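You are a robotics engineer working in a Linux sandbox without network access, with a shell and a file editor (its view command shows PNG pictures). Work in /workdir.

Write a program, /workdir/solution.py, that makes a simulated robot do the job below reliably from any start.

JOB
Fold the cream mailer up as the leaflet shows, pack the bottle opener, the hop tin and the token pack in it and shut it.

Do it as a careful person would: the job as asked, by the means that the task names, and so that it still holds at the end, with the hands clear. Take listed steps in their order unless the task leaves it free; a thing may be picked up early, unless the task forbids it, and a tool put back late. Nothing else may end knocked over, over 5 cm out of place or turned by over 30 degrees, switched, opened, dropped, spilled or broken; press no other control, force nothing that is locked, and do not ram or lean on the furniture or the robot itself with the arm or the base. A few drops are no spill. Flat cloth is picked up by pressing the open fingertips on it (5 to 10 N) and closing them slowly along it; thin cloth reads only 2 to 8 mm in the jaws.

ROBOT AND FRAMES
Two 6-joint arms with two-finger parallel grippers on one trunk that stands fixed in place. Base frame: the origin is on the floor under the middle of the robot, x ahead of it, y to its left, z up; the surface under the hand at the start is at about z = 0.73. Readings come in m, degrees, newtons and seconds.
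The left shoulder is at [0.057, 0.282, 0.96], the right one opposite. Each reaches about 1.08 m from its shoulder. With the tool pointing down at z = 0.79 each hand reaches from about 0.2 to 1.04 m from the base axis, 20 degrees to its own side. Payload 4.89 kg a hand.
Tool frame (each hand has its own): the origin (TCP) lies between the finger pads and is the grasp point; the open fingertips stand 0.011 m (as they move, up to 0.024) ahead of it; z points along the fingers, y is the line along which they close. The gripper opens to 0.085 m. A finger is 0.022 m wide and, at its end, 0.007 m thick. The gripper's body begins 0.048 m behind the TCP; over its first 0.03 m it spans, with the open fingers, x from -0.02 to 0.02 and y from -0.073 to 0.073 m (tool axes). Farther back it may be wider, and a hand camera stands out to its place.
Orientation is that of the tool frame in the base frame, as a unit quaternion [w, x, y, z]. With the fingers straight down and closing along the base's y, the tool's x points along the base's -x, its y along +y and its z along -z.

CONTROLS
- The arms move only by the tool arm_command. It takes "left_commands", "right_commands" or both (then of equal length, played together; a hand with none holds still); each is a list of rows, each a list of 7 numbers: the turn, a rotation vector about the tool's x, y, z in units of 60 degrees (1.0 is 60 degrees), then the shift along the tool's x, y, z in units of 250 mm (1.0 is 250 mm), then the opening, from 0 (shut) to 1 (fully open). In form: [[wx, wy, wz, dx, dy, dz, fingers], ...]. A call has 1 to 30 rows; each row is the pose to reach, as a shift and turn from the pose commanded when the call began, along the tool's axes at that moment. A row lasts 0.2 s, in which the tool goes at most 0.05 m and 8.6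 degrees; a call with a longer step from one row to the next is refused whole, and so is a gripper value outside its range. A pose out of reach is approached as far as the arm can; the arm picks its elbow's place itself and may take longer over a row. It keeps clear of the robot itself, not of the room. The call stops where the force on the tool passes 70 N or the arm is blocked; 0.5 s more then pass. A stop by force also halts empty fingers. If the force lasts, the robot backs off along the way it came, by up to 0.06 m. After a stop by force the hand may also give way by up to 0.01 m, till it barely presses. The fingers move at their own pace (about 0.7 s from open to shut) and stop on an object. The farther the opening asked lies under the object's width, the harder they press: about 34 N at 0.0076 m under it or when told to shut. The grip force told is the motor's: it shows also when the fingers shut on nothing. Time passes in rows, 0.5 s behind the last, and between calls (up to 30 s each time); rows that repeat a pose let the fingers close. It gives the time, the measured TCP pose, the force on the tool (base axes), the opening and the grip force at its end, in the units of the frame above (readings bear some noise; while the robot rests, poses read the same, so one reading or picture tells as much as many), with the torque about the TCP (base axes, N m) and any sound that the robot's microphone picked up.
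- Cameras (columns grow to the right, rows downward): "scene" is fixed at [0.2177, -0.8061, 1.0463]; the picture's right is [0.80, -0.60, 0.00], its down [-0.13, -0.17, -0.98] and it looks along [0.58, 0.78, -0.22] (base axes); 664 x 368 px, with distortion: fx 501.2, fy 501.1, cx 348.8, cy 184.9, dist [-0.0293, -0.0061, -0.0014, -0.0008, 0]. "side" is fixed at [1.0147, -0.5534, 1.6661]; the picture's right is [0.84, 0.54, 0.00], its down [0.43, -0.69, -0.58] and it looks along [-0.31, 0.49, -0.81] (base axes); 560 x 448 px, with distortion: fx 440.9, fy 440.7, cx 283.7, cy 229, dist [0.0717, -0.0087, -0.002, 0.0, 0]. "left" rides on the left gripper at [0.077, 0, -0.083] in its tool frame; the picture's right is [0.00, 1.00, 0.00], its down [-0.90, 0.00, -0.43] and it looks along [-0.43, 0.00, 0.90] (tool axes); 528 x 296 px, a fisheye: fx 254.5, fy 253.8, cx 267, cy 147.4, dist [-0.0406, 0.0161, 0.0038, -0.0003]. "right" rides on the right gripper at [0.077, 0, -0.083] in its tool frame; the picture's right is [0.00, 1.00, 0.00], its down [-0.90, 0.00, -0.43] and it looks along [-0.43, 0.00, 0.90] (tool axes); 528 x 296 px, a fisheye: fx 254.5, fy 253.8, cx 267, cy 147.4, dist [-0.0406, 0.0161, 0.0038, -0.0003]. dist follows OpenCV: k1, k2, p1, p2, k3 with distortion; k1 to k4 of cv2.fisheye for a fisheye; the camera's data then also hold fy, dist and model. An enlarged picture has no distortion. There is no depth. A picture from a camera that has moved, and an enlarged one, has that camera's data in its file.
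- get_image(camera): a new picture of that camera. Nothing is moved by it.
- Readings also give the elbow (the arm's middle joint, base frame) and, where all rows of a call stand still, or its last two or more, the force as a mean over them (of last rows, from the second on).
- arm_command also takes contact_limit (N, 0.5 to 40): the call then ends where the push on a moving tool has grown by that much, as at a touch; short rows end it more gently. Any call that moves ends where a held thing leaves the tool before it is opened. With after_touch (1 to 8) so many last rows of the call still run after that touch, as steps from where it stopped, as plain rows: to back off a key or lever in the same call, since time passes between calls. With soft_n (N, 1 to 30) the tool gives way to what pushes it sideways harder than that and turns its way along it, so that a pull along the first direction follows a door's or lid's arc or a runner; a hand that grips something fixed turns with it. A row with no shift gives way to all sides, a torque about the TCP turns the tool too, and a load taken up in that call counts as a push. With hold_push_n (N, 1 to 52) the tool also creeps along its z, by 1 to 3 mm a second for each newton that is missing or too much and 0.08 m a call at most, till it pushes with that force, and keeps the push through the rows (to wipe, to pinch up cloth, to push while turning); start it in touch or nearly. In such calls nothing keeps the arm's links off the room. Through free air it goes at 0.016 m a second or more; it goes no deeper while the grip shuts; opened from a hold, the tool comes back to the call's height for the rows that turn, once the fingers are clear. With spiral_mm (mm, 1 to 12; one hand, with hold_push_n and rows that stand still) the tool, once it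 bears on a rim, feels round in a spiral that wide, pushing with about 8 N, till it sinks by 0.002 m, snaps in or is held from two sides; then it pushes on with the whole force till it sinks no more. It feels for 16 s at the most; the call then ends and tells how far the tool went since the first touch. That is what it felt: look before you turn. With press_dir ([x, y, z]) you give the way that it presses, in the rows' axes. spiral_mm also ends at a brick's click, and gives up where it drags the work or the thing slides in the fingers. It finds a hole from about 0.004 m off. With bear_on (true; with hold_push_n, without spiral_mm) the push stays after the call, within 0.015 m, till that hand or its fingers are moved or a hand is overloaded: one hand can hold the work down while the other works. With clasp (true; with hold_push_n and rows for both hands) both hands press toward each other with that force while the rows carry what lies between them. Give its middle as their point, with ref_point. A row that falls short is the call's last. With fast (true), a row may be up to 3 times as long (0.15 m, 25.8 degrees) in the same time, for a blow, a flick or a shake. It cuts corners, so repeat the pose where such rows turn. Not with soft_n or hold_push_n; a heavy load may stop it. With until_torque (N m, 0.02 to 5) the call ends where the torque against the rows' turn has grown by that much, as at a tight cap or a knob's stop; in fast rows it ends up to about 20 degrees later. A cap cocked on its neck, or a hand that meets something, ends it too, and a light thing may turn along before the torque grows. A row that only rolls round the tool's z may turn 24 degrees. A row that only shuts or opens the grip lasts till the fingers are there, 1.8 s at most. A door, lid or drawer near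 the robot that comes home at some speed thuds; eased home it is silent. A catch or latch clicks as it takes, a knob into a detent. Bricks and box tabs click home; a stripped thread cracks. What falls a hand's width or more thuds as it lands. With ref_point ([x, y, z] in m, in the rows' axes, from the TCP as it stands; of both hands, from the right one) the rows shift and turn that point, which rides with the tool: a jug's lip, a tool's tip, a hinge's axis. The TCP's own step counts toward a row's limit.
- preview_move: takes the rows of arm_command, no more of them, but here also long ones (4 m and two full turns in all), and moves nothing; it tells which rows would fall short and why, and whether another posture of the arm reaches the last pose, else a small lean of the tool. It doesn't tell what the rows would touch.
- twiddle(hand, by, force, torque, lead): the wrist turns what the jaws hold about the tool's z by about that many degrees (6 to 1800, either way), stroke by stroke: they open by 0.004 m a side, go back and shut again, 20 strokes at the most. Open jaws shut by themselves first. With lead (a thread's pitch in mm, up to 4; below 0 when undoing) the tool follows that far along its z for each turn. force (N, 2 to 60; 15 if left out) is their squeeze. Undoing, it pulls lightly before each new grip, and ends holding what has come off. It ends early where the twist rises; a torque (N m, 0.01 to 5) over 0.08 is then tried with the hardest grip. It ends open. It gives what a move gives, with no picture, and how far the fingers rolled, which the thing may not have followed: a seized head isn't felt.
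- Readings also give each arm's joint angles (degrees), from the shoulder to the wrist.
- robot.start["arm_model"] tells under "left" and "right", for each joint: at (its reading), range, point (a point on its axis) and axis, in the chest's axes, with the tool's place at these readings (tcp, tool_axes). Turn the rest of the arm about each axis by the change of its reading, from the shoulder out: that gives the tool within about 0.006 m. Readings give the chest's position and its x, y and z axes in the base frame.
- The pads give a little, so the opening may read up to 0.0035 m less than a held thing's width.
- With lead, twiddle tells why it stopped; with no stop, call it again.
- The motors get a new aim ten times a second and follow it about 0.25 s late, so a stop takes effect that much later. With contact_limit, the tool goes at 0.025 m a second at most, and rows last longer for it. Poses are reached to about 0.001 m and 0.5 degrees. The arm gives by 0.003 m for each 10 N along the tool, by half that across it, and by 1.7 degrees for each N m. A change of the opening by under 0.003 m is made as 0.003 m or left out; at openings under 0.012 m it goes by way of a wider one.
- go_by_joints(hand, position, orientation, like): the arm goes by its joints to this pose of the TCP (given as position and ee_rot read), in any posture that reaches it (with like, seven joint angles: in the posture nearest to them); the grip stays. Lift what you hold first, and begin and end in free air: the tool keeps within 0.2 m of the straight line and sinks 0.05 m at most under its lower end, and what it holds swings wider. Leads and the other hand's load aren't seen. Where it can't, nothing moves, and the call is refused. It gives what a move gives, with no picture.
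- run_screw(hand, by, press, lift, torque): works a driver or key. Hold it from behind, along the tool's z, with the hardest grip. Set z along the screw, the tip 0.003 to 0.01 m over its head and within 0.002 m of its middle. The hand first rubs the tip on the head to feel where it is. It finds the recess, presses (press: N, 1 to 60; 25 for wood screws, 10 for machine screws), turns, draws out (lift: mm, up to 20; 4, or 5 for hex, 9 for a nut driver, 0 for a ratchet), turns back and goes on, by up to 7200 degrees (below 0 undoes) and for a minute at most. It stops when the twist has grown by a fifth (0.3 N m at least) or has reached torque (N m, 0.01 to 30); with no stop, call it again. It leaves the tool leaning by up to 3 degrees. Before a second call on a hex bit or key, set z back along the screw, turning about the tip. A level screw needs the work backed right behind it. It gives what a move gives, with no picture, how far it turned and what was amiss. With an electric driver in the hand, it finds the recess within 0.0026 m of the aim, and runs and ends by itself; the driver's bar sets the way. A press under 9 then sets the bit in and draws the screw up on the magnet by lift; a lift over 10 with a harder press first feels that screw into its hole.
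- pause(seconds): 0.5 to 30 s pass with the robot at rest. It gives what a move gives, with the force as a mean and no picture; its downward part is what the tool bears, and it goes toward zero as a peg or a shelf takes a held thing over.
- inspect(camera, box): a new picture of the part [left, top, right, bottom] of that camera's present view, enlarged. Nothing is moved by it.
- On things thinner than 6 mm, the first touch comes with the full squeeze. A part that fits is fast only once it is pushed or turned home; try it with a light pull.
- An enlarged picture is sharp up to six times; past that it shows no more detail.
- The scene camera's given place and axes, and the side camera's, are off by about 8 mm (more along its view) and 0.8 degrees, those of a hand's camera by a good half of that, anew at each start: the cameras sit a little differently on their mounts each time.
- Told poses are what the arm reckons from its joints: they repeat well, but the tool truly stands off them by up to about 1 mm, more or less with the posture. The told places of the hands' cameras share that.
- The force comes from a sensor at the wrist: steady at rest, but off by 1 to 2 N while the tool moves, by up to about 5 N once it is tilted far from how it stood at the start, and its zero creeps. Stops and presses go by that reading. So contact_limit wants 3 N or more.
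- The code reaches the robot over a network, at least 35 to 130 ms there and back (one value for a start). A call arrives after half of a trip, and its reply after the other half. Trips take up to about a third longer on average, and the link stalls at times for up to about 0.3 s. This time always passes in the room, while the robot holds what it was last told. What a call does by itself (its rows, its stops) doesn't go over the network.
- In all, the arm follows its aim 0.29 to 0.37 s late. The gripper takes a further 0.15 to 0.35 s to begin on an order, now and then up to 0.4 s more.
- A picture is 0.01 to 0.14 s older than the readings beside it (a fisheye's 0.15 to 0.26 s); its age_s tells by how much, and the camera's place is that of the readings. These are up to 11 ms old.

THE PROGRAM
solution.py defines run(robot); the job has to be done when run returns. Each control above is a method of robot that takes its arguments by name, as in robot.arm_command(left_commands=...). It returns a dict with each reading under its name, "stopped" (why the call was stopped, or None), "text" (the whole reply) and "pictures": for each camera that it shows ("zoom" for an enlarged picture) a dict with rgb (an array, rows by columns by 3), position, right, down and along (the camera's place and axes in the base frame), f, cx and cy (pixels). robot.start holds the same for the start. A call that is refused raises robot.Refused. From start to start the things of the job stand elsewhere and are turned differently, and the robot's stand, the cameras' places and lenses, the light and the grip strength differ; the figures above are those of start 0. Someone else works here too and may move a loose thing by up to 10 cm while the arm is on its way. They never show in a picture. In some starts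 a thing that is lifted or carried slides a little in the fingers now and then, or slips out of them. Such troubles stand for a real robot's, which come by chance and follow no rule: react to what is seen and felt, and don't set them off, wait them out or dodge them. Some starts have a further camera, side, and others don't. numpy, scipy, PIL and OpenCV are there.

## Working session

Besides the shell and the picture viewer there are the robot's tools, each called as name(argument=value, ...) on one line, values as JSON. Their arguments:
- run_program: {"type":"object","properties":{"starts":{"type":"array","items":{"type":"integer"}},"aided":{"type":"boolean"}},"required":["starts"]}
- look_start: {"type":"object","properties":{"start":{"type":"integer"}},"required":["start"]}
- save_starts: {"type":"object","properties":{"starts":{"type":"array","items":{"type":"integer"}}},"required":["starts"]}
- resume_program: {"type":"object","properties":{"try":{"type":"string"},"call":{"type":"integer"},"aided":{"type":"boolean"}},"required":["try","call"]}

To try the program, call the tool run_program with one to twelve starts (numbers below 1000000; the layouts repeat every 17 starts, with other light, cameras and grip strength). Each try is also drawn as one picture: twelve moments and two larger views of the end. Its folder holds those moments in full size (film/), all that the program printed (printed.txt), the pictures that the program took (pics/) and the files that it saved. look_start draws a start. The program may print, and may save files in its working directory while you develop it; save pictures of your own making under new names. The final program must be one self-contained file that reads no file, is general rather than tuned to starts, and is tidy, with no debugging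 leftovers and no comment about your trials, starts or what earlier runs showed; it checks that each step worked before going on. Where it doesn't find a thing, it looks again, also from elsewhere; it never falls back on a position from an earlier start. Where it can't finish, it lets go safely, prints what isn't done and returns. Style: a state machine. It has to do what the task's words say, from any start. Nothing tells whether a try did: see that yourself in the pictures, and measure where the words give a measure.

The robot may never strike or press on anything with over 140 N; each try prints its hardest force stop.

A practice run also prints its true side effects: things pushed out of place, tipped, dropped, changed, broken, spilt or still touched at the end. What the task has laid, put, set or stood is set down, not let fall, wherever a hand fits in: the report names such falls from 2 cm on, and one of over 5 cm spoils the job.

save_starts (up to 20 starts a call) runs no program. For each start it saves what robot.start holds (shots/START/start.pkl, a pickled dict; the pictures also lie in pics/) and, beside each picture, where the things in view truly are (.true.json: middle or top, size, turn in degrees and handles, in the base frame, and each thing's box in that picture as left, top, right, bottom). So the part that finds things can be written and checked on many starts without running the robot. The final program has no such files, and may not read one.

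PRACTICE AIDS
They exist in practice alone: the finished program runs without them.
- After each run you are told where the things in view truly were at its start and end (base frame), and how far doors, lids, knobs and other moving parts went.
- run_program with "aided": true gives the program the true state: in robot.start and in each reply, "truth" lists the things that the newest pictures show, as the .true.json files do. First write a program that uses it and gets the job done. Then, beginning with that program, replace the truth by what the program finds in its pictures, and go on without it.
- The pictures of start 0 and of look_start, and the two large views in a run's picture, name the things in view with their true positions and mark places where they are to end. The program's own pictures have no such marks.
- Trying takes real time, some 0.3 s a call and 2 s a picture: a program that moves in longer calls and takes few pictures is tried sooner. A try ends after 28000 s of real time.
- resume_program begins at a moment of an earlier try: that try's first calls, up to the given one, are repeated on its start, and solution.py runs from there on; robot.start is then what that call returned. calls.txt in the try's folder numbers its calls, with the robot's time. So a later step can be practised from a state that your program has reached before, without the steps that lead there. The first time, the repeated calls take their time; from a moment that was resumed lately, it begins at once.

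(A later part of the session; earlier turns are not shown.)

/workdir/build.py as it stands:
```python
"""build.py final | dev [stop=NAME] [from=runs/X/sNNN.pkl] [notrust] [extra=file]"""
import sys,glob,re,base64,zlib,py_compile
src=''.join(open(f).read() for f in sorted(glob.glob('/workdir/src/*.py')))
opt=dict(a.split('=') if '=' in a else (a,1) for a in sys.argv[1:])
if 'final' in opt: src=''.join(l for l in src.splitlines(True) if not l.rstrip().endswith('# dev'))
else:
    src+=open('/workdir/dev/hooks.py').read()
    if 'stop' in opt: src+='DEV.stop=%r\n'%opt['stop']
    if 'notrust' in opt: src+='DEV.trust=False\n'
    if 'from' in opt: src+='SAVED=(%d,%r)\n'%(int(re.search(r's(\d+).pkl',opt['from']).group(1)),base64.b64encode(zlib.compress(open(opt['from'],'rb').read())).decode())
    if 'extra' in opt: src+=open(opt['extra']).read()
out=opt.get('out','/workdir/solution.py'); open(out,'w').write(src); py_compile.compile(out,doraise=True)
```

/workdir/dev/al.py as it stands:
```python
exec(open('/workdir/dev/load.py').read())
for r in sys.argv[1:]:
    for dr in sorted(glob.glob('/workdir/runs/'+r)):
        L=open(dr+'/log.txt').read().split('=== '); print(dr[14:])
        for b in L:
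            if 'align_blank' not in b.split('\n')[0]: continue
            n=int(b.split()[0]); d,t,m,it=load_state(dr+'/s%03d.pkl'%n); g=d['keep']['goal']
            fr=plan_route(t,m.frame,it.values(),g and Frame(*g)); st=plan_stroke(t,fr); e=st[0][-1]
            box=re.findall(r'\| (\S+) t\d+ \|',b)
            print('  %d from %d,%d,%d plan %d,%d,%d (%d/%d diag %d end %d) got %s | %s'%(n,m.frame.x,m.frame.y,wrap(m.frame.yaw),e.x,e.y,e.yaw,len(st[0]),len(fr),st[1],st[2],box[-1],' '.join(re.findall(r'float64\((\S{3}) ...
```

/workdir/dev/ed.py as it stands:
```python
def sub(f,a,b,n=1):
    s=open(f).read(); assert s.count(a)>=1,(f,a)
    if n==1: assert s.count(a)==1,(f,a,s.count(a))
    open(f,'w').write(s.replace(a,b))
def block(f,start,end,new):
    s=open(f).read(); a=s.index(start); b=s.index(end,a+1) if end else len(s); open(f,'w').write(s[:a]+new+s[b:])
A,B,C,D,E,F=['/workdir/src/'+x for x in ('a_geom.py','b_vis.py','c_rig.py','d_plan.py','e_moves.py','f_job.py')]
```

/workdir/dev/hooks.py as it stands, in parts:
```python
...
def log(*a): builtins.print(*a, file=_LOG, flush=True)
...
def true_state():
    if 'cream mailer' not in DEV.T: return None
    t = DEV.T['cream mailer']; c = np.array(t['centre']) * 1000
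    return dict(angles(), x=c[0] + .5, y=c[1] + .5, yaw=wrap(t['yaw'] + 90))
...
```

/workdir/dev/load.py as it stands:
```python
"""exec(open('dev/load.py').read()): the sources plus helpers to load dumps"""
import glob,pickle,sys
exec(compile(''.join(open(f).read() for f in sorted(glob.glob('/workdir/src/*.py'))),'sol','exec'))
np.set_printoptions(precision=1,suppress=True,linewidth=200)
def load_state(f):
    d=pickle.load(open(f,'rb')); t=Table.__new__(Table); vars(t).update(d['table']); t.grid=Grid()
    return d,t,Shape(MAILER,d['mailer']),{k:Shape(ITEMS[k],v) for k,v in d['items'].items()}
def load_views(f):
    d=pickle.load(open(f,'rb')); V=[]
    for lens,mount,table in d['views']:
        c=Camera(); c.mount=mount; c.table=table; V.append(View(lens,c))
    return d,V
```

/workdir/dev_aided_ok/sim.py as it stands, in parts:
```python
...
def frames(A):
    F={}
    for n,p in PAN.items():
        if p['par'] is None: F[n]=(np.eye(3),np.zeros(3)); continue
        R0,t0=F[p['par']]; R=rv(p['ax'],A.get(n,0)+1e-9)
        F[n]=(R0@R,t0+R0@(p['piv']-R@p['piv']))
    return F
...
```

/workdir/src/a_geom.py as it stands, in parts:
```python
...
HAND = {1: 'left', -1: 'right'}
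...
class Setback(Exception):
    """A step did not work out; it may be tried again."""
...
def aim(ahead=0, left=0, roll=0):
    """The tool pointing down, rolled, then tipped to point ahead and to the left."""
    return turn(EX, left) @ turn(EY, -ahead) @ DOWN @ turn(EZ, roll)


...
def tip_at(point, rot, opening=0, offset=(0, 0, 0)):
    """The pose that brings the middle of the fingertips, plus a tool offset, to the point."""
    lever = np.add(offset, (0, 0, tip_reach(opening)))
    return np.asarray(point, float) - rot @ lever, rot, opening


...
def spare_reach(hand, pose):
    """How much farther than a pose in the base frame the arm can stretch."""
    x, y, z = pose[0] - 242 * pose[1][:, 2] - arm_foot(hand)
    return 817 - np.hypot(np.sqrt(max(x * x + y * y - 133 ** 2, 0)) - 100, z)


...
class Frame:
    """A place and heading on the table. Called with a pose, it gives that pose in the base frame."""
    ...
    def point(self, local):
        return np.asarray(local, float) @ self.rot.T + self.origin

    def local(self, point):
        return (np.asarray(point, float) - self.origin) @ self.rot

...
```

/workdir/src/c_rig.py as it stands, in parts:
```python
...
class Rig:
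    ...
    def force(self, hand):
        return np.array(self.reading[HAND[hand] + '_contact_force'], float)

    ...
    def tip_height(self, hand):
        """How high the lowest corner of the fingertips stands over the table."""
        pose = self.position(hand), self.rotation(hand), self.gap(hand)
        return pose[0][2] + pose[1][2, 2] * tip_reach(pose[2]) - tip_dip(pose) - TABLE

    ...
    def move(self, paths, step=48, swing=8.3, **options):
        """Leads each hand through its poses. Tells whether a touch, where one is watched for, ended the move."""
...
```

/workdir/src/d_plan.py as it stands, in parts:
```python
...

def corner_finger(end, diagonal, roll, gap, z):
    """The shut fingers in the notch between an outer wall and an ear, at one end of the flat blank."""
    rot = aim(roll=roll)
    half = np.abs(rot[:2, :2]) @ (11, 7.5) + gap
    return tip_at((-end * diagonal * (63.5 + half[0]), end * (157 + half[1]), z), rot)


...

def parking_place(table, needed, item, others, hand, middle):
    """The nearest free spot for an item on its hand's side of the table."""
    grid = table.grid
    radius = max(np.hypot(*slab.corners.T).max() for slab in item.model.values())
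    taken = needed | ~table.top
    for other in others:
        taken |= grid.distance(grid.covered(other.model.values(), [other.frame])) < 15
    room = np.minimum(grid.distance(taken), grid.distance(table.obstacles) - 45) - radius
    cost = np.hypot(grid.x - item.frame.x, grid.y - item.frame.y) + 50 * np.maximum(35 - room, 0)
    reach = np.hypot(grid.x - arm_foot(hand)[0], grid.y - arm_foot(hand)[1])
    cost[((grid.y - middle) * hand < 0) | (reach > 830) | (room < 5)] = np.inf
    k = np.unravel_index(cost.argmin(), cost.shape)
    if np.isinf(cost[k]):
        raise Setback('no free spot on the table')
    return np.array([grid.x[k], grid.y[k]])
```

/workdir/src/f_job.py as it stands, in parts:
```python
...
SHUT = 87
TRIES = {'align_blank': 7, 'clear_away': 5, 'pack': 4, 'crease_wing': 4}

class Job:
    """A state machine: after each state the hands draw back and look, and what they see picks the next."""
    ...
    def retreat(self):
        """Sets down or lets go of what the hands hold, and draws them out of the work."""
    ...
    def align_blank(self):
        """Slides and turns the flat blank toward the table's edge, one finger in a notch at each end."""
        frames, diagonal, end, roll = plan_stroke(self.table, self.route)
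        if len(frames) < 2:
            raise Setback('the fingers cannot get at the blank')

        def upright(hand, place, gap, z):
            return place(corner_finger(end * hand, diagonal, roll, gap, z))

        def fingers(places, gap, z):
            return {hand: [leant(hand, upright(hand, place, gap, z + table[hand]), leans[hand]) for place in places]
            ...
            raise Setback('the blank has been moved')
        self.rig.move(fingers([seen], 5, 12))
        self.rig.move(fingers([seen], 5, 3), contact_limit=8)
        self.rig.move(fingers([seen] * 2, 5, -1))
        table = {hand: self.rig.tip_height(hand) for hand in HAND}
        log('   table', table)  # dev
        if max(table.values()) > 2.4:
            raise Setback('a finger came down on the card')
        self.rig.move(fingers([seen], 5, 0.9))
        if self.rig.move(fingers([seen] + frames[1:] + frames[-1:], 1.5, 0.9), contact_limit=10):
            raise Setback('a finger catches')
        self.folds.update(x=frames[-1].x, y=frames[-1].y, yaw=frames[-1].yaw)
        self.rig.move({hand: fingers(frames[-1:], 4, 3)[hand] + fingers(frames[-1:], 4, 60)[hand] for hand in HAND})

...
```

resume_program(try="034_start217", call=26, aided=true)

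```text
start 217: the program ran to its end; ended at 183 s after 108 calls; force stops 0; side effects: none; picture: runs/037_start217/film.png
truly, at the start (base frame, m): cream mailer middle [0.636, -0.07, 0.731], turned -73.0 degrees; bottle opener middle [0.554, 0.347, 0.739], turned 25.0 degrees; cream mailer inside top [0.64, -0.069, 0.733], turned -73.0 degrees; hop tin middle [0.781, 0.19, 0.739], turned -6.0 degrees; token pack middle [0.689, -0.385, 0.739], turned -135.0 degrees; cream mailer right inner wall middle [0.694, -0.266, 0.731], turned to 0.0 degrees (shut 90.0, open 0.0); cream mailer right wall top middle [0.685, -0.233, 0.731], turned to 0.0 degrees (shut 90.0, open 0.0); cream mailer left inner wall middle [0.578, 0.126, 0.731], turned to 0.0 degrees (shut 90.0, open 0.0); cream mailer right outer wall middle [0.675, -0.199, 0.731], turned to 0.0 degrees (shut 90.0, open 0.0); cream mailer left wall top middle [0.588, 0.093, 0.731], turned to 0.0 degrees (shut 90.0, open 0.0); cream mailer right front ear middle [0.585, -0.218, 0.731], turned to -0.0 degrees (shut 90.0, open 0.0); cream mailer left back ear middle [0.688, 0.078, 0.731], turned to 0.0 degrees (shut 90.0, open 0.0); cream mailer left outer wall middle [0.598, 0.059, 0.731], turned to 0.0 degrees (shut 90.0, open 0.0); cream mailer right back ear middle [0.76, -0.166, 0.731], turned to 0.0 degrees (shut 90.0, open 0.0); cream mailer left lid wing middle [0.781, 0.094, 0.731], turned to 0.0 degrees (shut 90.0, open 0.0); cream mailer left front ear middle [0.512, 0.026, 0.731], turned to -0.0 degrees (shut 90.0, open 0.0)
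truly, at the end (base frame, m): cream mailer middle [0.582, -0.059, 0.732], turned -90.0 degrees; bottle opener middle [0.73, 0.346, 0.739], turned 25.0 degrees; cream mailer inside top [0.586, -0.059, 0.733], turned -90.0 degrees; hop tin middle [0.781, 0.19, 0.739], turned -6.0 degrees; token pack middle [0.689, -0.385, 0.739], turned -135.0 degrees; cream mailer left wall top middle [0.582, 0.111, 0.732], turned to -0.2 degrees (shut 90.0, open 0.0); cream mailer left inner wall middle [0.582, 0.145, 0.732], turned to 0.1 degrees (shut 90.0, open 0.0); cream mailer left outer wall middle [0.582, 0.076, 0.732], turned to 0.1 degrees (shut 90.0, open 0.0); cream mailer right back ear middle [0.673, -0.186, 0.732], turned to 0.0 degrees (shut 90.0, open 0.0); cream mailer left front ear middle [0.49, 0.069, 0.732], turned to 0.0 degrees (shut 90.0, open 0.0); cream mailer right lid wing middle [0.767, -0.175, 0.732], turned to 0.0 degrees (shut 90.0, open 0.0); cream mailer right wall top middle [0.582, -0.229, 0.732], turned to -0.1 degrees (shut 90.0, open 0.0); cream mailer left back ear middle [0.674, 0.068, 0.732], turned to 0.0 degrees (shut 90.0, open 0.0); cream mailer right inner wall middle [0.582, -0.263, 0.732], turned to 0.1 degrees (shut 90.0, open 0.0); cream mailer right outer wall middle [0.582, -0.194, 0.732], turned to 0.0 degrees (shut 90.0, open 0.0); cream mailer back wall middle [0.675, -0.059, 0.731], turned to 0.0 degrees (shut 90.0, open 0.0)
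truly, parts that move: cream mailer right inner wall turns from 90 (shut) to 0 (open) degrees: 0 at the start, 0 to 0.2 on the way, 0.1 at the end; cream mailer right wall top turns from 90 (shut) to 0 (open) degrees: 0 at the start, -0.1 to 0.4 on the way, -0.1 at the end; cream mailer left inner wall turns from 90 (shut) to 0 (open) degrees: 0 at the start, 0 to 0.1 on the way, 0.1 at the end; cream mailer right outer wall turns from 90 (shut) to 0 (open) degrees: 0 at the start, 0 to 0 on the way, 0 at the end; cream mailer left wall top turns from 90 (shut) to 0 (open) degrees: 0 at the start, -0.2 to 0.2 on the way, -0.2 at the end; cream mailer right front ear turns from 90 (shut) to 0 (open) degrees: -0 at the start, -0 to -0 on the way, 0 at the end; cream mailer left back ear turns from 90 (shut) to 0 (open) degrees: 0 at the start, 0 to 0.1 on the way, 0 at the end; cream mailer left outer wall turns from 90 (shut) to 0 (open) degrees: 0 at the start, -0.1 to 0.1 on the way, 0.1 at the end
```

```bash
cd /workdir && grep -h -E "EXP|Error|Trace" runs/037*/log.txt
```

```text
EXP 1 0 0 1.2 -1 moved [-26.5  -1.3] -3.0 F [-0.2  0.5 -0.1] [0.5 0.8 4.2] h [2.2 3. ] table [0.4 0.9]
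EXP 1 0 0 1.2 1 moved [ 7.  -0.7] -1.0 F [-0.4  0.   1.3] [-0.3 -0.1  0.5] h [2.6 1.5] table [0.9 1. ]
EXP -1 0 0 1.2 -1 moved [-16.    1.7] 2.0 F [0.8 0.6 0.8] [ 0.4  0.  -0.2] h [2.6 1.4] table [0.8 0.9]
EXP -1 0 0 1.2 1 moved [24.5 -1.4] 3.0 F [-0.1  0.7 -0.3] [-2.7 -1.3  5.8] h [2.3 2.6] table [0.4 1.1]
EXP 1 0 10 1.2 -1 moved [-6.3  3.1] -3.0 F [0.8 1.  0.1] [1.2 0.8 3.1] h [2.1 2.5] table [1.  0.5]
EXP 1 0 10 1.2 1 moved [0. 0.] 0.0 F [0.  0.6 0.1] [ 0.3 -0.1  0. ] h [2.6 1. ] table [1.2 0.8]
EXP -1 0 10 1.2 -1 moved [-1.2 -0.7] 1.0 F [-0.3  0.   0.6] [0.6 0.  0.5] h [2.6 0.8] table [0.5 0.6]
EXP -1 0 10 1.2 1 moved [13.2  2.5] 3.0 F [-0.8 -0.1  0.2] [-0.7 -1.6  3.5] h [2.3 2.6] table [0.9 0.5]
EXP 1 0 20 1.2 -1 moved [-3.8  1.3] -2.0 F [1.  1.8 0.6] [0.3 0.1 2.6] h [2.8 2.2] table [1.1 0.4]
EXP 1 0 20 1.2 1 moved [0. 0.] 0.0 F [0.7 1.2 0.4] [ 0.5 -0.4  0.3] h [2.7 1.8] table [1.1 0.1]
EXP 1 0 10 0.7 -1 moved [-7.7  2.3] -3.0 F [0.8 0.9 0.3] [1.5 0.1 3. ] h [2.1 2.4] table [0.8 0.6]
EXP 1 0 10 0.7 1 moved [ 1.9 -0.5] 0.0 F [0.2 1.  0.1] [-0.2 -0.2  0.2] h [2.3 1.2] table [1.  0.6]
EXP 1 0 0 0.6 -1 moved [-22.8   7.7] -7.0 F [0.2 0.6 0.2] [1.2 0.1 3.1] h [2.  2.6] table [1.4 0.9]
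EXP 1 0 0 0.6 1 moved [ 2.  -0.2] -1.0 F [-0.2  0.4 -0.2] [-0.1 -0.5  0. ] h [2.1 1.5] table [1.3 0.8]
EXP 1 90 0 1.2 -1 moved [-6.9  1.7] -2.0 F [ 0.3  0.2 -0.1] [1.4 0.2 3.1] h [3.1 3.1] table [1.  0.8]
EXP 1 90 0 1.2 1 moved [ 3.  -0.2] 0.0 F [-0.2  0.2 -0.2] [-0.2 -0.7 -0.1] h [2.5 2.5] table [1.2 1. ]
EXP 1 45 0 1.2 -1 moved [-12.5   7.9] -4.0 F [0.4 0.1 0. ] [1.3 0.3 2.1] h [2.4 3.1] table [1. 1.]
EXP 1 45 0 1.2 1 moved [1. 0.] 0.0 F [-0.2  0.6 -0.2] [-0.6 -0.8 -0.2] h [2.7 2.4] table [1.3 0.9]
```

```bash
cd /workdir && cat > /tmp/x.py <<'EOF'
def experiment(self):
    rig=self.rig
    def true_frame():
        s=true_state(); return Frame(s['x'],s['y'],s['yaw'])
    for diag,roll,z,step in [(1,0,1.2,20),(-1,0,1.2,20),(1,0,0.8,20),(-1,0,0.8,20),(1,90,0.8,20),(1,0,0.5,20),(1,0,0.8,10)]:
        for sgn in (-1,1):
            f=true_frame(); table=dict.fromkeys(HAND,0)
            def fingers(fs,gap,zz): return {h:[p(corner_finger(h,diag,roll,gap,zz+table[h])) for p in fs] for h in HAND}
            def H(): return np.array([rig.tip_height(h) for h in HAND])
            try:
                rig.move(fingers([f],5,50)); rig.move(fingers([f],5,6)); h6=H()-6; rig.move(fingers([f]*2,5,-1.5),step=3)
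                T=H(); F0=np.array([rig.force(h)[2] for h in HAND]); table=dict(zip(HAND,T))
                rig.move(fingers([f],5,z)); off=H()-T-z
                table=dict(zip(HAND,T-off)); 
                x,y,_=f.point((80*sgn,0,0)); g=Frame(x,y,f.yaw); x,y,_=f.point((40*sgn,0,0)); m=Frame(x,y,f.yaw)
                rig.move(fingers([f],1.5,z)); h0=H()-T
                rig.move(fingers([m],1.5,z),step=step); h1=H()-T
                rig.move(fingers([g,g],1.5,z),step=step); h2=H()-T
                F=[rig.force(h)[2] for h in HAND]
                rig.move({h:fingers([g],4,3)[h]+fingers([g],4,50)[h] for h in HAND})
            except Setback as e: log('EXP setback',e); self.retreat(); continue
            n=true_frame(); log('EXP',diag,roll,z,sgn,'moved',f.local(n.origin)[:2],'%.0f'%(n.yaw-f.yaw),'Fz',np.array(F),'T',T,F0,'off',h6,off,'h',h0,h1,h2)
    raise Stop
Job.align_blank=experiment; experiment.__name__='align_blank'
EOF
python3 build.py dev notrust from=runs/034_start217/s026.pkl extra=/tmp/x.py
```

```text
(no output)
```

resume_program(try="034_start217", call=26, aided=true)

```text
start 217: the program ran to its end; ended at 169 s after 112 calls; force stops 0; side effects: none; picture: runs/038_start217/film.png
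truly, at the start (base frame, m): cream mailer middle [0.636, -0.07, 0.731], turned -73.0 degrees; bottle opener middle [0.554, 0.347, 0.739], turned 25.0 degrees; cream mailer inside top [0.64, -0.069, 0.733], turned -73.0 degrees; hop tin middle [0.781, 0.19, 0.739], turned -6.0 degrees; token pack middle [0.689, -0.385, 0.739], turned -135.0 degrees; cream mailer right inner wall middle [0.694, -0.266, 0.731], turned to 0.0 degrees (shut 90.0, open 0.0); cream mailer right wall top middle [0.685, -0.233, 0.731], turned to 0.0 degrees (shut 90.0, open 0.0); cream mailer left inner wall middle [0.578, 0.126, 0.731], turned to 0.0 degrees (shut 90.0, open 0.0); cream mailer right outer wall middle [0.675, -0.199, 0.731], turned to 0.0 degrees (shut 90.0, open 0.0); cream mailer left wall top middle [0.588, 0.093, 0.731], turned to 0.0 degrees (shut 90.0, open 0.0); cream mailer right front ear middle [0.585, -0.218, 0.731], turned to -0.0 degrees (shut 90.0, open 0.0); cream mailer left back ear middle [0.688, 0.078, 0.731], turned to 0.0 degrees (shut 90.0, open 0.0); cream mailer left outer wall middle [0.598, 0.059, 0.731], turned to 0.0 degrees (shut 90.0, open 0.0); cream mailer right back ear middle [0.76, -0.166, 0.731], turned to 0.0 degrees (shut 90.0, open 0.0); cream mailer left lid wing middle [0.781, 0.094, 0.731], turned to 0.0 degrees (shut 90.0, open 0.0); cream mailer left front ear middle [0.512, 0.026, 0.731], turned to -0.0 degrees (shut 90.0, open 0.0)
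truly, at the end (base frame, m): cream mailer middle [0.672, -0.1, 0.732], turned -95.0 degrees; bottle opener middle [0.73, 0.346, 0.739], turned 25.0 degrees; cream mailer inside top [0.676, -0.1, 0.733], turned -95.0 degrees; hop tin middle [0.781, 0.19, 0.739], turned -6.0 degrees; token pack middle [0.689, -0.385, 0.739], turned -135.0 degrees; cream mailer right back ear middle [0.753, -0.235, 0.732], turned to -0.0 degrees (shut 90.0, open 0.0); cream mailer left front ear middle [0.592, 0.035, 0.732], turned to 0.0 degrees (shut 90.0, open 0.0); cream mailer left wall top middle [0.687, 0.069, 0.732], turned to 0.1 degrees (shut 90.0, open 0.0); cream mailer left outer wall middle [0.684, 0.035, 0.732], turned to 0.0 degrees (shut 90.0, open 0.0); cream mailer left inner wall middle [0.69, 0.103, 0.732], turned to 0.1 degrees (shut 90.0, open 0.0); cream mailer right lid wing middle [0.847, -0.231, 0.732], turned to 0.1 degrees (shut 90.0, open 0.0); cream mailer right wall top middle [0.658, -0.269, 0.732], turned to 0.3 degrees (shut 90.0, open 0.0); cream mailer right outer wall middle [0.661, -0.234, 0.732], turned to -0.0 degrees (shut 90.0, open 0.0); cream mailer right inner wall middle [0.655, -0.303, 0.732], turned to 0.0 degrees (shut 90.0, open 0.0); cream mailer back wall middle [0.765, -0.108, 0.732], turned to -0.0 degrees (shut 90.0, open 0.0); cream mailer front wall middle [0.58, -0.092, 0.732], turned to 0.0 degrees (shut 90.0, open 0.0)
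truly, parts that move: cream mailer right inner wall turns from 90 (shut) to 0 (open) degrees: 0 at the start, 0 to 0 on the way, 0 at the end; cream mailer right wall top turns from 90 (shut) to 0 (open) degrees: 0 at the start, 0 to 1.2 on the way, 0.3 at the end; cream mailer left inner wall turns from 90 (shut) to 0 (open) degrees: 0 at the start, 0 to 0.1 on the way, 0.1 at the end; cream mailer right outer wall turns from 90 (shut) to 0 (open) degrees: 0 at the start, -0.1 to 0 on the way, -0 at the end; cream mailer left wall top turns from 90 (shut) to 0 (open) degrees: 0 at the start, -0.1 to 0.3 on the way, 0.1 at the end; cream mailer right front ear turns from 90 (shut) to 0 (open) degrees: -0 at the start, -0.1 to 0.1 on the way, 0.1 at the end; cream mailer left back ear turns from 90 (shut) to 0 (open) degrees: 0 at the start, 0 to 0.4 on the way, 0 at the end; cream mailer left outer wall turns from 90 (shut) to 0 (open) degrees: 0 at the start, 0 to 0 on the way, 0 at the end
```

```bash
cd /workdir && grep -h -E "EXP|Error|Trace" runs/038*/log.txt
```

```text
EXP 1 0 1.2 -1 moved [-33.2  -2.4] -4 Fz [0.  2.2] T [0.3 0.9] [3.1 5.7] off [ 0.4 -0.5] [ 0.7 -0.4] h [1.9 2.4] [1.4 3. ] [1.6 2.9]
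EXP 1 0 1.2 1 moved [54.6 -3.4] -6 Fz [2.9 2.1] T [0.5 0.9] [2.3 4.8] off [0.4 0.3] [ 0.4 -0.3] h [2.  1.9] [1.7 2.9] [2.8 2.9]
EXP -1 0 1.2 -1 moved [-45.   -5.6] 6 Fz [3.9 0.1] T [0.2 1.1] [1.4 5.6] off [1.6 0.7] [ 0.7 -0.5] h [1. 2.] [1.6 3. ] [3.  1.8]
EXP -1 0 1.2 1 moved [33.5 -1.6] 3 Fz [0.2 6.6] T [0.2 0.9] [2.7 6.9] off [1.2 0.6] [ 0.8 -0.1] h [0.9 1.1] [1.4 3. ] [1.2 2.9]
EXP 1 0 0.8 -1 moved [-45.5  -2.6] -4 Fz [0.  4.8] T [0.4 1. ] [2.4 4.6] off [ 0.8 -0.6] [ 0.8 -0. ] h [0.8 0.8] [0.8 3. ] [0.8 3.1]
EXP 1 0 0.8 1 moved [60.4 -4.6] -6 Fz [0.1 5.4] T [0.3 1. ] [3.  6.2] off [1.6 1.2] [ 0.7 -0.2] h [0.6 1.2] [1.3 2.6] [1.4 2.8]
EXP -1 0 0.8 -1 moved [-63.7  -3.4] 5 Fz [2.9 5.3] T [0.4 1. ] [2.3 5.9] off [0.5 0.1] [ 0.7 -0.1] h [1. 1.] [0.7 2.8] [1.8 2.7]
EXP -1 0 0.8 1 moved [54.9 -0.5] 2 Fz [0.1 6.7] T [0.2 0.9] [2.6 6.5] off [ 0.  -0.2] [-0.   0.2] h [1.3 0.3] [1.9 0.6] [1.8 2.8]
EXP 1 90 0.8 -1 moved [-30.8  -0.1] -2 Fz [-0.4  7.5] T [0.4 0.9] [2.4 4.7] off [0.7 0.4] [0.7 0.4] h [0.8 1.2] [1. 3.] [1.2 2.9]
EXP 1 90 0.8 1 moved [34.9  1.4] -1 Fz [5.2 0.3] T [0.4 1. ] [3.6 5.5] off [ 1.  -0.1] [ 0.6 -0. ] h [0.9 1.2] [2.8 1.4] [3.  1.3]
EXP 1 0 0.5 -1 moved [-72.    0.5] -2 Fz [-0.1 -0.6] T [0.4 1. ] [2.5 4.6] off [0.4 0.1] [0.6 0.5] h [0.3 0.2] [ 0.9 -0. ] [0.7 0.1]
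EXP 1 0 0.5 1 moved [64.1 -4. ] -5 Fz [0.2 5.2] T [0.4 0.9] [2.7 4.7] off [0.8 0.5] [ 0.5 -0.4] h [0.9 1.1] [0.8 2.7] [1.4 2.7]
EXP 1 0 0.8 -1 moved [-47.2  -2.5] -4 Fz [-0.2  4.1] T [0.3 0.9] [3.  4.7] off [1.3 1.3] [ 0.  -0.1] h [2.1 1. ] [1.6 3. ] [1.4 3. ]
EXP 1 0 0.8 1 moved [66.1 -2.8] -4 Fz [-0.1  5.6] T [0.6 1.1] [2.7 5. ] off [1.1 0.2] [ 1.  -0.3] h [0.5 1. ] [1.  2.4] [0.7 2.5]
```

```bash
cd /workdir && cat > /tmp/e.py <<'EOF'
exec(open('/workdir/dev/ed.py').read())
s=open(D).read()
a=s.index('def corner_finger'); b=s.index('def parking_place')
s=s[:a]+'''def notch_finger(notch, roll, gap, z):
    """The shut fingers in a notch (signs of its X and Y) between an outer wall and an ear of the flat blank."""
    rot = aim(roll=roll)
    return tip_at((*np.multiply(notch, np.abs(rot[:2, :2]) @ (11, 7.5) + gap + (63.5, 157)), z), rot)


def plan_stroke(table, frames):
    """The notches in which two fingers can take the blank farthest along the frames.

    Opposite notches turn it; once it lies nearly square, the two trailing ones draw it along.
    Returns the frames covered, each hand's notch and the fingers' roll.
    """
    pairs = [{1: (x, y), -1: (-x, -y)} for x in (-1, 1) for y in (1, -1)]
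    if max(abs(frame.yaw) for frame in frames) < 15:
        trailing = 1 if frames[0].x > frames[-1].x - 6 else -1
        pairs = [{hand: (trailing, hand) for hand in HAND}]
    strokes = []
    for notches in pairs:
        count, stretch = 0, 0
        for frame in frames:
            poses = {hand: frame(notch_finger(notches[hand], 0, 0, 0)) for hand in HAND}
            spare = min(spare_reach(hand, pose) for hand, pose in poses.items())
            left, right = poses[1][0], poses[-1][0]
            if left[1] - right[1] < 120 or min(left[0], right[0]) < table.edge + 5 or spare < -115:
                break
            count, stretch = count + 1, max(stretch, -spare)
        middle = (frames[0].yaw + frames[max(count - 1, 0)].yaw) / 2
        strokes.append((count - stretch / 10 * (count > 1), frames[:count], notches, 90 * round(middle / 90)))
    return max(strokes, key=lambda stroke: (len(stroke[1]) > 1, stroke[0]))[1:]


'''+s[b:]
open(D,'w').write(s)
sub(F,"frames, diagonal, end, roll = plan_stroke","frames, notches, roll = plan_stroke")
sub(F,"corner_finger(end * hand, diagonal, roll, gap, z)","notch_finger(notches[hand], roll, gap, z)")
sub(F,"""        self.rig.move(fingers([seen], 5, 0.9))
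        if self.rig.move(fingers([seen] + frames[1:] + frames[-1:], 1.5, 0.9), contact_limit=10):
            raise Setback('a finger catches')
""","""        self.rig.move(fingers([seen], 5, 1))
        self.rig.move(fingers([seen] + frames[1:] + frames[-1:], 1, 1), step=20)
""")
sub(F,"'align_blank': 7","'align_blank': 14")
EOF
python3 /tmp/e.py; sed -i 's/(%d\/%d diag %d end %d)/(%d\/%d %s roll %d)/; s/got %s | %s/got %s | %s/; s/box\[-1\]/box[-1:]/' dev/al.py; python3 dev/al.py '034*' | head -60; grep -n "corner_finger" -r src dev/*.py | head
```

```text
034_start205
  26 from 665,109,1 plan 586,-5,0 (6/6 {1: (1, 1), -1: (1, -1)} roll 0) got ['591,-4,2,-1'] | 0.7 1.1
034_start207
  26 from 560,-2,132 plan 591,-101,86 (13/31 {1: (1, -1), -1: (-1, 1)} roll 90) got ['596,-41,2,113'] | 1.3 1.0
  38 from 595,-41,113 plan 594,-101,89 (8/26 {1: (1, -1), -1: (-1, 1)} roll 90) got ['604,-65,2,104'] | 1.4 1.1
  50 from 604,-65,104 plan 592,-101,86 (6/24 {1: (1, -1), -1: (-1, 1)} roll 90) got ['606,-77,2,99'] | 1.5 0.9
  62 from 605,-77,98 plan 592,-101,87 (4/22 {1: (1, -1), -1: (-1, 1)} roll 90) got ['602,-89,2,94'] | 1.4 1.1
  74 from 601,-89,94 plan 481,-46,0 (21/21 {1: (1, 1), -1: (-1, -1)} roll 90) got ['486,-47,2,1'] | 1.2 1.2
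034_start212
  59 from 602,-25,149 plan 594,-146,89 (15/33 {1: (1, -1), -1: (-1, 1)} roll 90) got ['623,-76,2,127'] | 0.9 0.8
  71 from 623,-75,126 plan 591,-146,86 (11/29 {1: (1, -1), -1: (-1, 1)} roll 90) got ['624,-104,2,111'] | 0.8 1.0
  83 from 625,-104,111 plan 592,-146,87 (7/25 {1: (1, -1), -1: (-1, 1)} roll 90) got ['620,-118,2,103'] | 0.9 0.9
  95 from 621,-117,103 plan 591,-146,85 (6/24 {1: (1, -1), -1: (-1, 1)} roll 90) got ['613,-128,2,96'] | 0.7 1.0
  107 from 613,-127,96 plan 595,-146,90 (3/22 {1: (1, -1), -1: (-1, 1)} roll 90) got ['604,-135,2,94'] | 1.0 1.0
  119 from 604,-134,93 plan 481,-91,0 (21/21 {1: (1, 1), -1: (-1, -1)} roll 90) got ['488,-92,2,1'] | 0.9 0.8
034_start213
  26 from 645,-55,93 plan 444,-9,0 (24/24 {1: (1, 1), -1: (-1, -1)} roll 90) got ['450,-9,2,1'] | 0.9 0.8
034_start214
  40 from 541,13,-52 plan 444,-69,0 (15/15 {1: (-1, 1), -1: (1, -1)} roll 0) got ['467,-62,2,-25'] | 1.1 1.0
  52 from 467,-61,-24 plan 444,-69,0 (6/6 {1: (-1, 1), -1: (1, -1)} roll 0) got ['449,-76,2,-10'] | 1.2 1.0
  64 from 449,-75,-9 plan 444,-69,0 (3/3 {1: (1, 1), -1: (1, -1)} roll 0) got ['448,-77,2,-7'] | 1.2 1.2
  76 from 448,-76,-6 plan 444,-69,0 (3/3 {1: (1, 1), -1: (1, -1)} roll 0) got ['449,-76,2,-6'] | 1.2 1.1
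  88 from 449,-75,-5 plan 444,-69,0 (2/2 {1: (1, 1), -1: (1, -1)} roll 0) got ['450,-74,2,-4'] | 0.9 1.2
  100 from 449,-73,-4 plan 444,-69,0 (2/2 {1: (1, 1), -1: (1, -1)} roll 0) got ['450,-72,2,-4'] | 1.0 1.1
034_start216
  40 from 581,-62,-136 plan 594,-21,-89 (12/30 {1: (-1, -1), -1: (1, 1)} roll -90) got ['597,-21,2,-90'] | 1.0 1.4
  52 from 596,-21,-90 plan 481,-76,0 (21/21 {1: (-1, 1), -1: (1, -1)} roll -90) got ['513,-77,2,-1'] | 0.8 1.2
  65 from 512,-77,-1 plan 481,-76,0 (3/3 {1: (1, 1), -1: (1, -1)} roll 0) got ['488,-76,2,-2'] | 1.2 1.1
034_start217
  26 from 635,-70,16 plan 536,3,0 (5/5 {1: (-1, 1), -1: (1, -1)} roll 0) got ['597,-41,2,5'] | 0.5 0.9
  38 from 596,-40,5 plan 536,3,0 (4/4 {1: (1, 1), -1: (1, -1)} roll 0) got ['575,-17,2,-2'] | 0.5 0.8
  50 from 574,-16,-1 plan 536,3,0 (3/3 {1: (1, 1), -1: (1, -1)} roll 0) got ['566,-5,2,-5'] | 0.5 1.1
  62 from 565,-5,-4 plan 536,3,0 (3/3 {1: (1, 1), -1: (1, -1)} roll 0) got ['554,0,2,-4'] | 0.7 0.9
  74 from 552,0,-4 plan 536,3,0 (2/2 {1: (1, 1), -1: (1, -1)} roll 0) got ['548,2,2,-3'] | 0.6 0.8
034_start218
  26 from 746,16,-37 plan 586,-61,0 (15/15 {1: (-1, 1), -1: (1, -1)} roll 0) got ['631,-56,2,-18'] | 1.0 0.9
  38 from 632,-55,-17 plan 586,-61,0 (4/4 {1: (-1, 1), -1: (1, -1)} roll 0) got ['594,-64,2,-3'] | 0.9 0.9
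034_start219
  12 from 583,-22,-9 plan 536,3,0 (3/3 {1: (1, 1), -1: (1, -1)} roll 0) got ['542,2,2,-2'] | 0.9 1.1
034_start220
  26 from 673,58,28 plan 586,-5,0 (13/13 {1: (-1, 1), -1: (1, -1)} roll 0) got ['606,-7,2,-3'] | 1.0 1.2
  38 from 606,-7,-2 plan 586,-5,0 (2/2 {1: (1, 1), -1: (1, -1)} roll 0) got ['594,-4,2,-2'] | 0.8 1.0
```

```bash
cd /workdir && cat dev/p4.py; grep -h -E "item .*\[ *-?[0-9.]+ +-?[0-9.]+ +-?[0-9.]+\] yaw|=== .*(pack|push_home)" runs/034_start219/log.txt; grep -h -E "item bottle.*\] yaw" runs/034*/log.txt runs/030*/log.txt | cut -c18- | head -70
```

```text
exec(open('/workdir/dev/load.py').read())
np.set_printoptions(precision=2)
ims=[]
for f in sorted(glob.glob('/workdir/runs/03*/v*item_*.pkl')):
    d=pickle.load(open(f,'rb'))
    if d['floor']: continue
    d,V=load_views(f); n=d['name']; t=d['T'][n]; low,cell,shape=d['grid']; g=Grid(low,low+np.array(shape)*cell-1,cell)
    fr=Frame(t['centre'][0]*1000,t['centre'][1]*1000,t['yaw']); body=[s for k,s in ITEMS[n].items() if k!='head']
    ins=g.covered(body,[fr]); core=g.distance(~ins)>4; (r,gr,b),clear=g.tints(V[0],17)
    q=lambda v:np.percentile(v[core],[15,50,85])
    it=find_item(n,V,g)
    print(f[14:-4],'r',q(r),'r-g',q(r-gr),'mag',q((r+b)/2-gr),it and '%.2f %.2f'%(it.score[0],it.score[1][0]))
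    p=V[0].project(fr.point((0,0,17))).astype(int); c=V[0].lens['rgb'][max(p[1]-50,0):p[1]+50,max(p[0]-60,0):p[0]+60]; ims.append(cv2.resize(c,(120,100)))
while len(ims)%9: ims.append(0*ims[0])
cv2.imwrite('/tmp/p.png',np.vstack([np.hstack(ims[k:k+9]) for k in range(0,len(ims),9)])[...,::-1])
=== 144 pack ('bottle opener',)
=== 159 push_home ('bottle opener',)
=== 166 push_home ('bottle opener',)
=== 173 push_home ('bottle opener',)
=== 180 push_home ('bottle opener',)
ener err [-4.   1.1  0.9] 0.85 [0.53, np.float64(0.29), np.float64(0.86)] [ 0.1 -0.2 12. ] yaw -89 tilt 0
ener err [-0.8 -3.1 -2.3] 0.50 [0.55, np.float64(0.34), np.float64(0.8)] [37.2 -0.3 12. ] yaw -89 tilt 0
ener err [ 0.1 -3.4 -1.5] 0.50 [0.55, np.float64(0.33), np.float64(0.67)] [36.7 -0.3 12. ] yaw -89 tilt 0
ener err [-0.2 -3.7 -2. ] 0.51 [0.54, np.float64(0.36), np.float64(0.67)] [37.3  0.  12. ] yaw -89 tilt 0
ener err [ 0.6 -3.4 -1.6] 0.55 [0.53, np.float64(0.31), np.float64(0.72)] [36.6 -0.4 12. ] yaw -89 tilt 0
ener err [ -7.8  -1.7 -10. ] 0.49 [0.43, np.float64(0.32), np.float64(0.67)] [37.3 -0.8 12. ] yaw -89 tilt 0
ener err [-0.6 -2.5 -1.5] 0.50 [0.55, np.float64(0.34), np.float64(0.66)] [38.5 -0.6 12. ] yaw -90 tilt 0
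ener err [-7.9 -2.8 -9.8] 0.48 [0.43, np.float64(0.33), np.float64(0.69)] [38.9 -0.2 12. ] yaw -90 tilt 0
ener err [-3.4  1.   1.1] 0.85 [0.54, np.float64(0.25), np.float64(0.82)] [-0.5 -1.4 12. ] yaw -89 tilt 0
ener err [-1.  -3.  -1.8] 0.63 [0.57, np.float64(0.34), np.float64(0.8)] [36.3 -1.6 12. ] yaw -90 tilt 0
ener err [ 0.3 -3.3 -0.2] 0.69 [0.57, np.float64(0.35), np.float64(0.68)] [36.3 -1.8 12. ] yaw -90 tilt 0
ener err [-8.1 -2.4 -8. ] 0.65 [0.46, np.float64(0.35), np.float64(0.75)] [36.1 -1.8 12. ] yaw -90 tilt 0
ener err [-6.9 -2.9 -8.9] 0.66 [0.49, np.float64(0.34), np.float64(0.74)] [36.5 -1.5 12. ] yaw -90 tilt 0
ener err [-8.4 -2.7 -8.6] 0.54 [0.46, np.float64(0.3), np.float64(0.75)] [37.3 -1.1 12. ] yaw -89 tilt 0
ener err [-8.2 -1.6 -8.8] 0.53 [0.46, np.float64(0.31), np.float64(0.75)] [37.3 -1.5 12. ] yaw -89 tilt 0
ener err [-7.5 -1.9 -9.4] 0.56 [0.44, np.float64(0.31), np.float64(0.76)] [37.2 -1.7 12. ] yaw -90 tilt 0
ener err [-1.9 -2.4  1.2] 0.91 [0.58, np.float64(0.31), np.float64(0.85)] [ 0.2 -1.7 12. ] yaw -90 tilt 0
ener err [ 0.1 -2.9 -1.3] 0.57 [0.59, np.float64(0.41), np.float64(0.8)] [37.2 -1.5 12. ] yaw -89 tilt 0
ener err [ 0.5 -2.6 -0.6] 0.56 [0.63, np.float64(0.41), np.float64(0.77)] [37.  -1.6 12. ] yaw -89 tilt 0
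ener err [ 0.5 -2.4 -0.4] 0.58 [0.61, np.float64(0.38), np.float64(0.78)] [37.1 -1.7 12. ] yaw -89 tilt 0
ener err [-0.4 -2.9 -2.2] 0.54 [0.6, np.float64(0.37), np.float64(0.76)] [37.2 -1.6 12. ] yaw -89 tilt 0
ener err [ 0.1 -3.2 -2.9] 0.50 [0.53, np.float64(0.38), np.float64(0.77)] [37.4 -1.  12. ] yaw -88 tilt 0
ener err [ -6.6  -2.8 -10.9] 0.50 [0.46, np.float64(0.38), np.float64(0.7)] [38.2 -0.3 12. ] yaw -88 tilt 0
ener err [ 1.4 -0.2 -1.9] 0.48 [0.54, np.float64(0.39), np.float64(0.72)] [38.8 -0.8 12. ] yaw -88 tilt 0
ener err [-2.9 -0.9  1. ] 0.84 [0.54, np.float64(0.29), np.float64(0.88)] [ 0.9 -0.7 12. ] yaw -89 tilt 0
ener err [-0.6 -1.4 -1.1] 0.63 [0.6, np.float64(0.31), np.float64(0.79)] [36.5 -1.7 12. ] yaw -90 tilt 0
ener err [ 0.2 -3.3  0.4] 0.56 [0.62, np.float64(0.18), np.float64(0.72)] [36.7 -1.8 12. ] yaw -90 tilt 0
ener err [ 0.  -0.8  0.4] 0.62 [0.63, np.float64(0.3), np.float64(0.71)] [36.5 -2.1 12. ] yaw -89 tilt 0
ener err [ 0.3 -1.   0.8] 0.54 [0.63, np.float64(0.3), np.float64(0.74)] [36.4 -1.9 12. ] yaw -89 tilt 0
ener err [-1.  -0.5 -0.3] 0.51 [0.59, np.float64(0.28), np.float64(0.69)] [37.  -1.1 12. ] yaw -89 tilt 0
ener err [-0.4 -3.9  0.4] 0.53 [0.61, np.float64(0.28), np.float64(0.7)] [37.5 -0.7 12. ] yaw -89 tilt 0
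ener err [-1.3 -0.9 -0.4] 0.51 [0.59, np.float64(0.28), np.float64(0.71)] [38.3 -1.  12. ] yaw -89 tilt 0
ener err [-2.8 -3.1  0.7] 0.90 [0.57, np.float64(0.32), np.float64(0.87)] [ 0.6 -0.1 12. ] yaw -89 tilt 0
ener err [-0.6 -3.5 -2.4] 0.58 [0.51, np.float64(0.35), np.float64(0.81)] [38.5  0.  12. ] yaw -89 tilt 0
ener err [-0.3 -4.  -1.8] 0.61 [0.53, np.float64(0.33), np.float64(0.73)] [38.4  0.2 12. ] yaw -89 tilt 0
ener err [-0.3 -3.1 -1.8] 0.55 [0.52, np.float64(0.32), np.float64(0.72)] [38.4 -0.1 12. ] yaw -90 tilt 0
ener err [-0.1 -3.7 -2. ] 0.57 [0.51, np.float64(0.32), np.float64(0.75)] [38.3 -0.1 12. ] yaw -90 tilt 0
ener err [ 0.1 -3.2 -1.8] 0.51 [0.5, np.float64(0.33), np.float64(0.7)] [38.  -0.6 12. ] yaw -89 tilt 0
ener err [-0.2 -3.3 -1.8] 0.55 [0.53, np.float64(0.3), np.float64(0.75)] [38.7 -0.  12. ] yaw -89 tilt 0
ener err [ 0.5 -1.9 -2.3] 0.55 [0.54, np.float64(0.31), np.float64(0.76)] [38.3 -0.8 12. ] yaw -89 tilt 0
ener err [-2.9 -2.9  0.4] 0.84 [0.52, np.float64(0.31), np.float64(0.89)] [ 0.1  0.7 12. ] yaw -90 tilt 0
ener err [-1.6 -3.3 -1.2] 0.52 [0.61, np.float64(0.39), np.float64(0.84)] [38.2  0.6 12. ] yaw -90 tilt 0
ener err [-1.6 -3.5 -1.6] 0.54 [0.61, np.float64(0.38), np.float64(0.75)] [38.   0.6 12. ] yaw -90 tilt 0
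ener err [-7.3 -3.7 -8.7] 0.52 [0.48, np.float64(0.37), np.float64(0.78)] [38.   0.5 12. ] yaw -90 tilt 0
ener err [-1.3 -2.3 -0.7] 0.51 [0.59, np.float64(0.4), np.float64(0.79)] [38.1  0.5 12. ] yaw -90 tilt 0
ener err [-0.9 -2.6 -0.8] 0.46 [0.57, np.float64(0.38), np.float64(0.8)] [37.9  0.5 12. ] yaw -90 tilt 0
ener err [-3.  -2.2  1.1] 0.45 [0.5, np.float64(0.38), np.float64(0.78)] [38.8  0.2 12. ] yaw -90 tilt 0
ener err [-4.9 -2.2 -5.7] 0.46 [0.49, np.float64(0.38), np.float64(0.69)] [38.8 -0.3 12. ] yaw -90 tilt 0
ener err [-3.2 -0.7  0.9] 0.85 [0.59, np.float64(0.3), np.float64(0.86)] [ 0.1 -0.3 12. ] yaw -89 tilt 0
ener err [-1.9 -2.5 -1.9] 0.53 [0.57, np.float64(0.33), np.float64(0.8)] [38.3 -0.1 12. ] yaw -89 tilt 0
ener err [-1.2 -3.  -1.2] 0.53 [0.58, np.float64(0.35), np.float64(0.78)] [38.1 -0.  12. ] yaw -89 tilt 0
ener err [-8.  -0.9 -9.8] 0.55 [0.47, np.float64(0.32), np.float64(0.73)] [37.8 -0.2 12. ] yaw -90 tilt 0
ener err [-0.7 -3.3 -0.9] 0.56 [0.56, np.float64(0.33), np.float64(0.74)] [38.1 -0.4 12. ] yaw -89 tilt 0
ener err [-1.7 -1.1  0.3] 0.49 [0.6, np.float64(0.31), np.float64(0.71)] [37.8 -0.3 12. ] yaw -90 tilt 0
ener err [-9.1  2.2 -9.4] 0.47 [0.44, np.float64(0.29), np.float64(0.69)] [38.5 -0.3 12. ] yaw -90 tilt 0
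ener err [-2.2 -0.3 -0. ] 0.49 [0.6, np.float64(0.3), np.float64(0.73)] [38.9 -0.3 12. ] yaw -89 tilt 0
ener err [-1.4 -0.2  1.6] 0.90 [0.55, np.float64(0.32), np.float64(0.86)] [-0.1  1.2 12. ] yaw -90 tilt 0
ener err [ 1.  -1.6 -1.6] 0.54 [0.59, np.float64(0.35), np.float64(0.8)] [36.9  0.1 12. ] yaw -90 tilt 0
ener err [ 2.5 -2.   0.1] 0.53 [0.57, np.float64(0.36), np.float64(0.7)] [36.6  0.1 12. ] yaw -90 tilt 0
ener err [ 1.8 -1.5 -0.9] 0.55 [0.58, np.float64(0.34), np.float64(0.7)] [36.8  0.1 12. ] yaw -90 tilt 0
ener err [ 2.1 -1.6 -0.8] 0.51 [0.57, np.float64(0.34), np.float64(0.74)] [36.7  0.1 12. ] yaw -90 tilt 0
ener err [ 1.3 -1.6 -1.5] 0.51 [0.6, np.float64(0.32), np.float64(0.68)] [36.6  0.  12. ] yaw -90 tilt 0
ener err [ 0.7 -1.8  1.1] 0.45 [0.63, np.float64(0.31), np.float64(0.7)] [36.8  0.4 12. ] yaw -90 tilt 0
ener err [ 0.7 -2.1  0.5] 0.48 [0.62, np.float64(0.31), np.float64(0.71)] [37.2  0.8 12. ] yaw -90 tilt 0
ener err [ 0.1  1.4 -0.3] 0.48 [0.59, np.float64(0.31), np.float64(0.69)] [37.5  0.3 12. ] yaw -90 tilt 0
ener err [-4.6  1.   0.2] 0.90 [0.55, np.float64(0.33), np.float64(0.85)] [-0.7  2.2 12. ] yaw -89 tilt 0
ener err [-5.9  0.9  2.3] 0.53 [0.42, np.float64(0.38), np.float64(0.78)] [37.9  2.1 12. ] yaw -90 tilt 0
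ener err [-6.1 -2.6  3.3] 0.53 [0.42, np.float64(0.41), np.float64(0.78)] [37.7  2.2 12. ] yaw -89 tilt 0
ener err [-6.3 -2.4  3.3] 0.53 [0.43, np.float64(0.39), np.float64(0.79)] [37.9  1.8 12. ] yaw -90 tilt 0
ener err [-2.6 -0.   1.7] 0.86 [0.53, np.float64(0.34), np.float64(0.89)] [ 0.4  1.5 12. ] yaw -90 tilt 0
```

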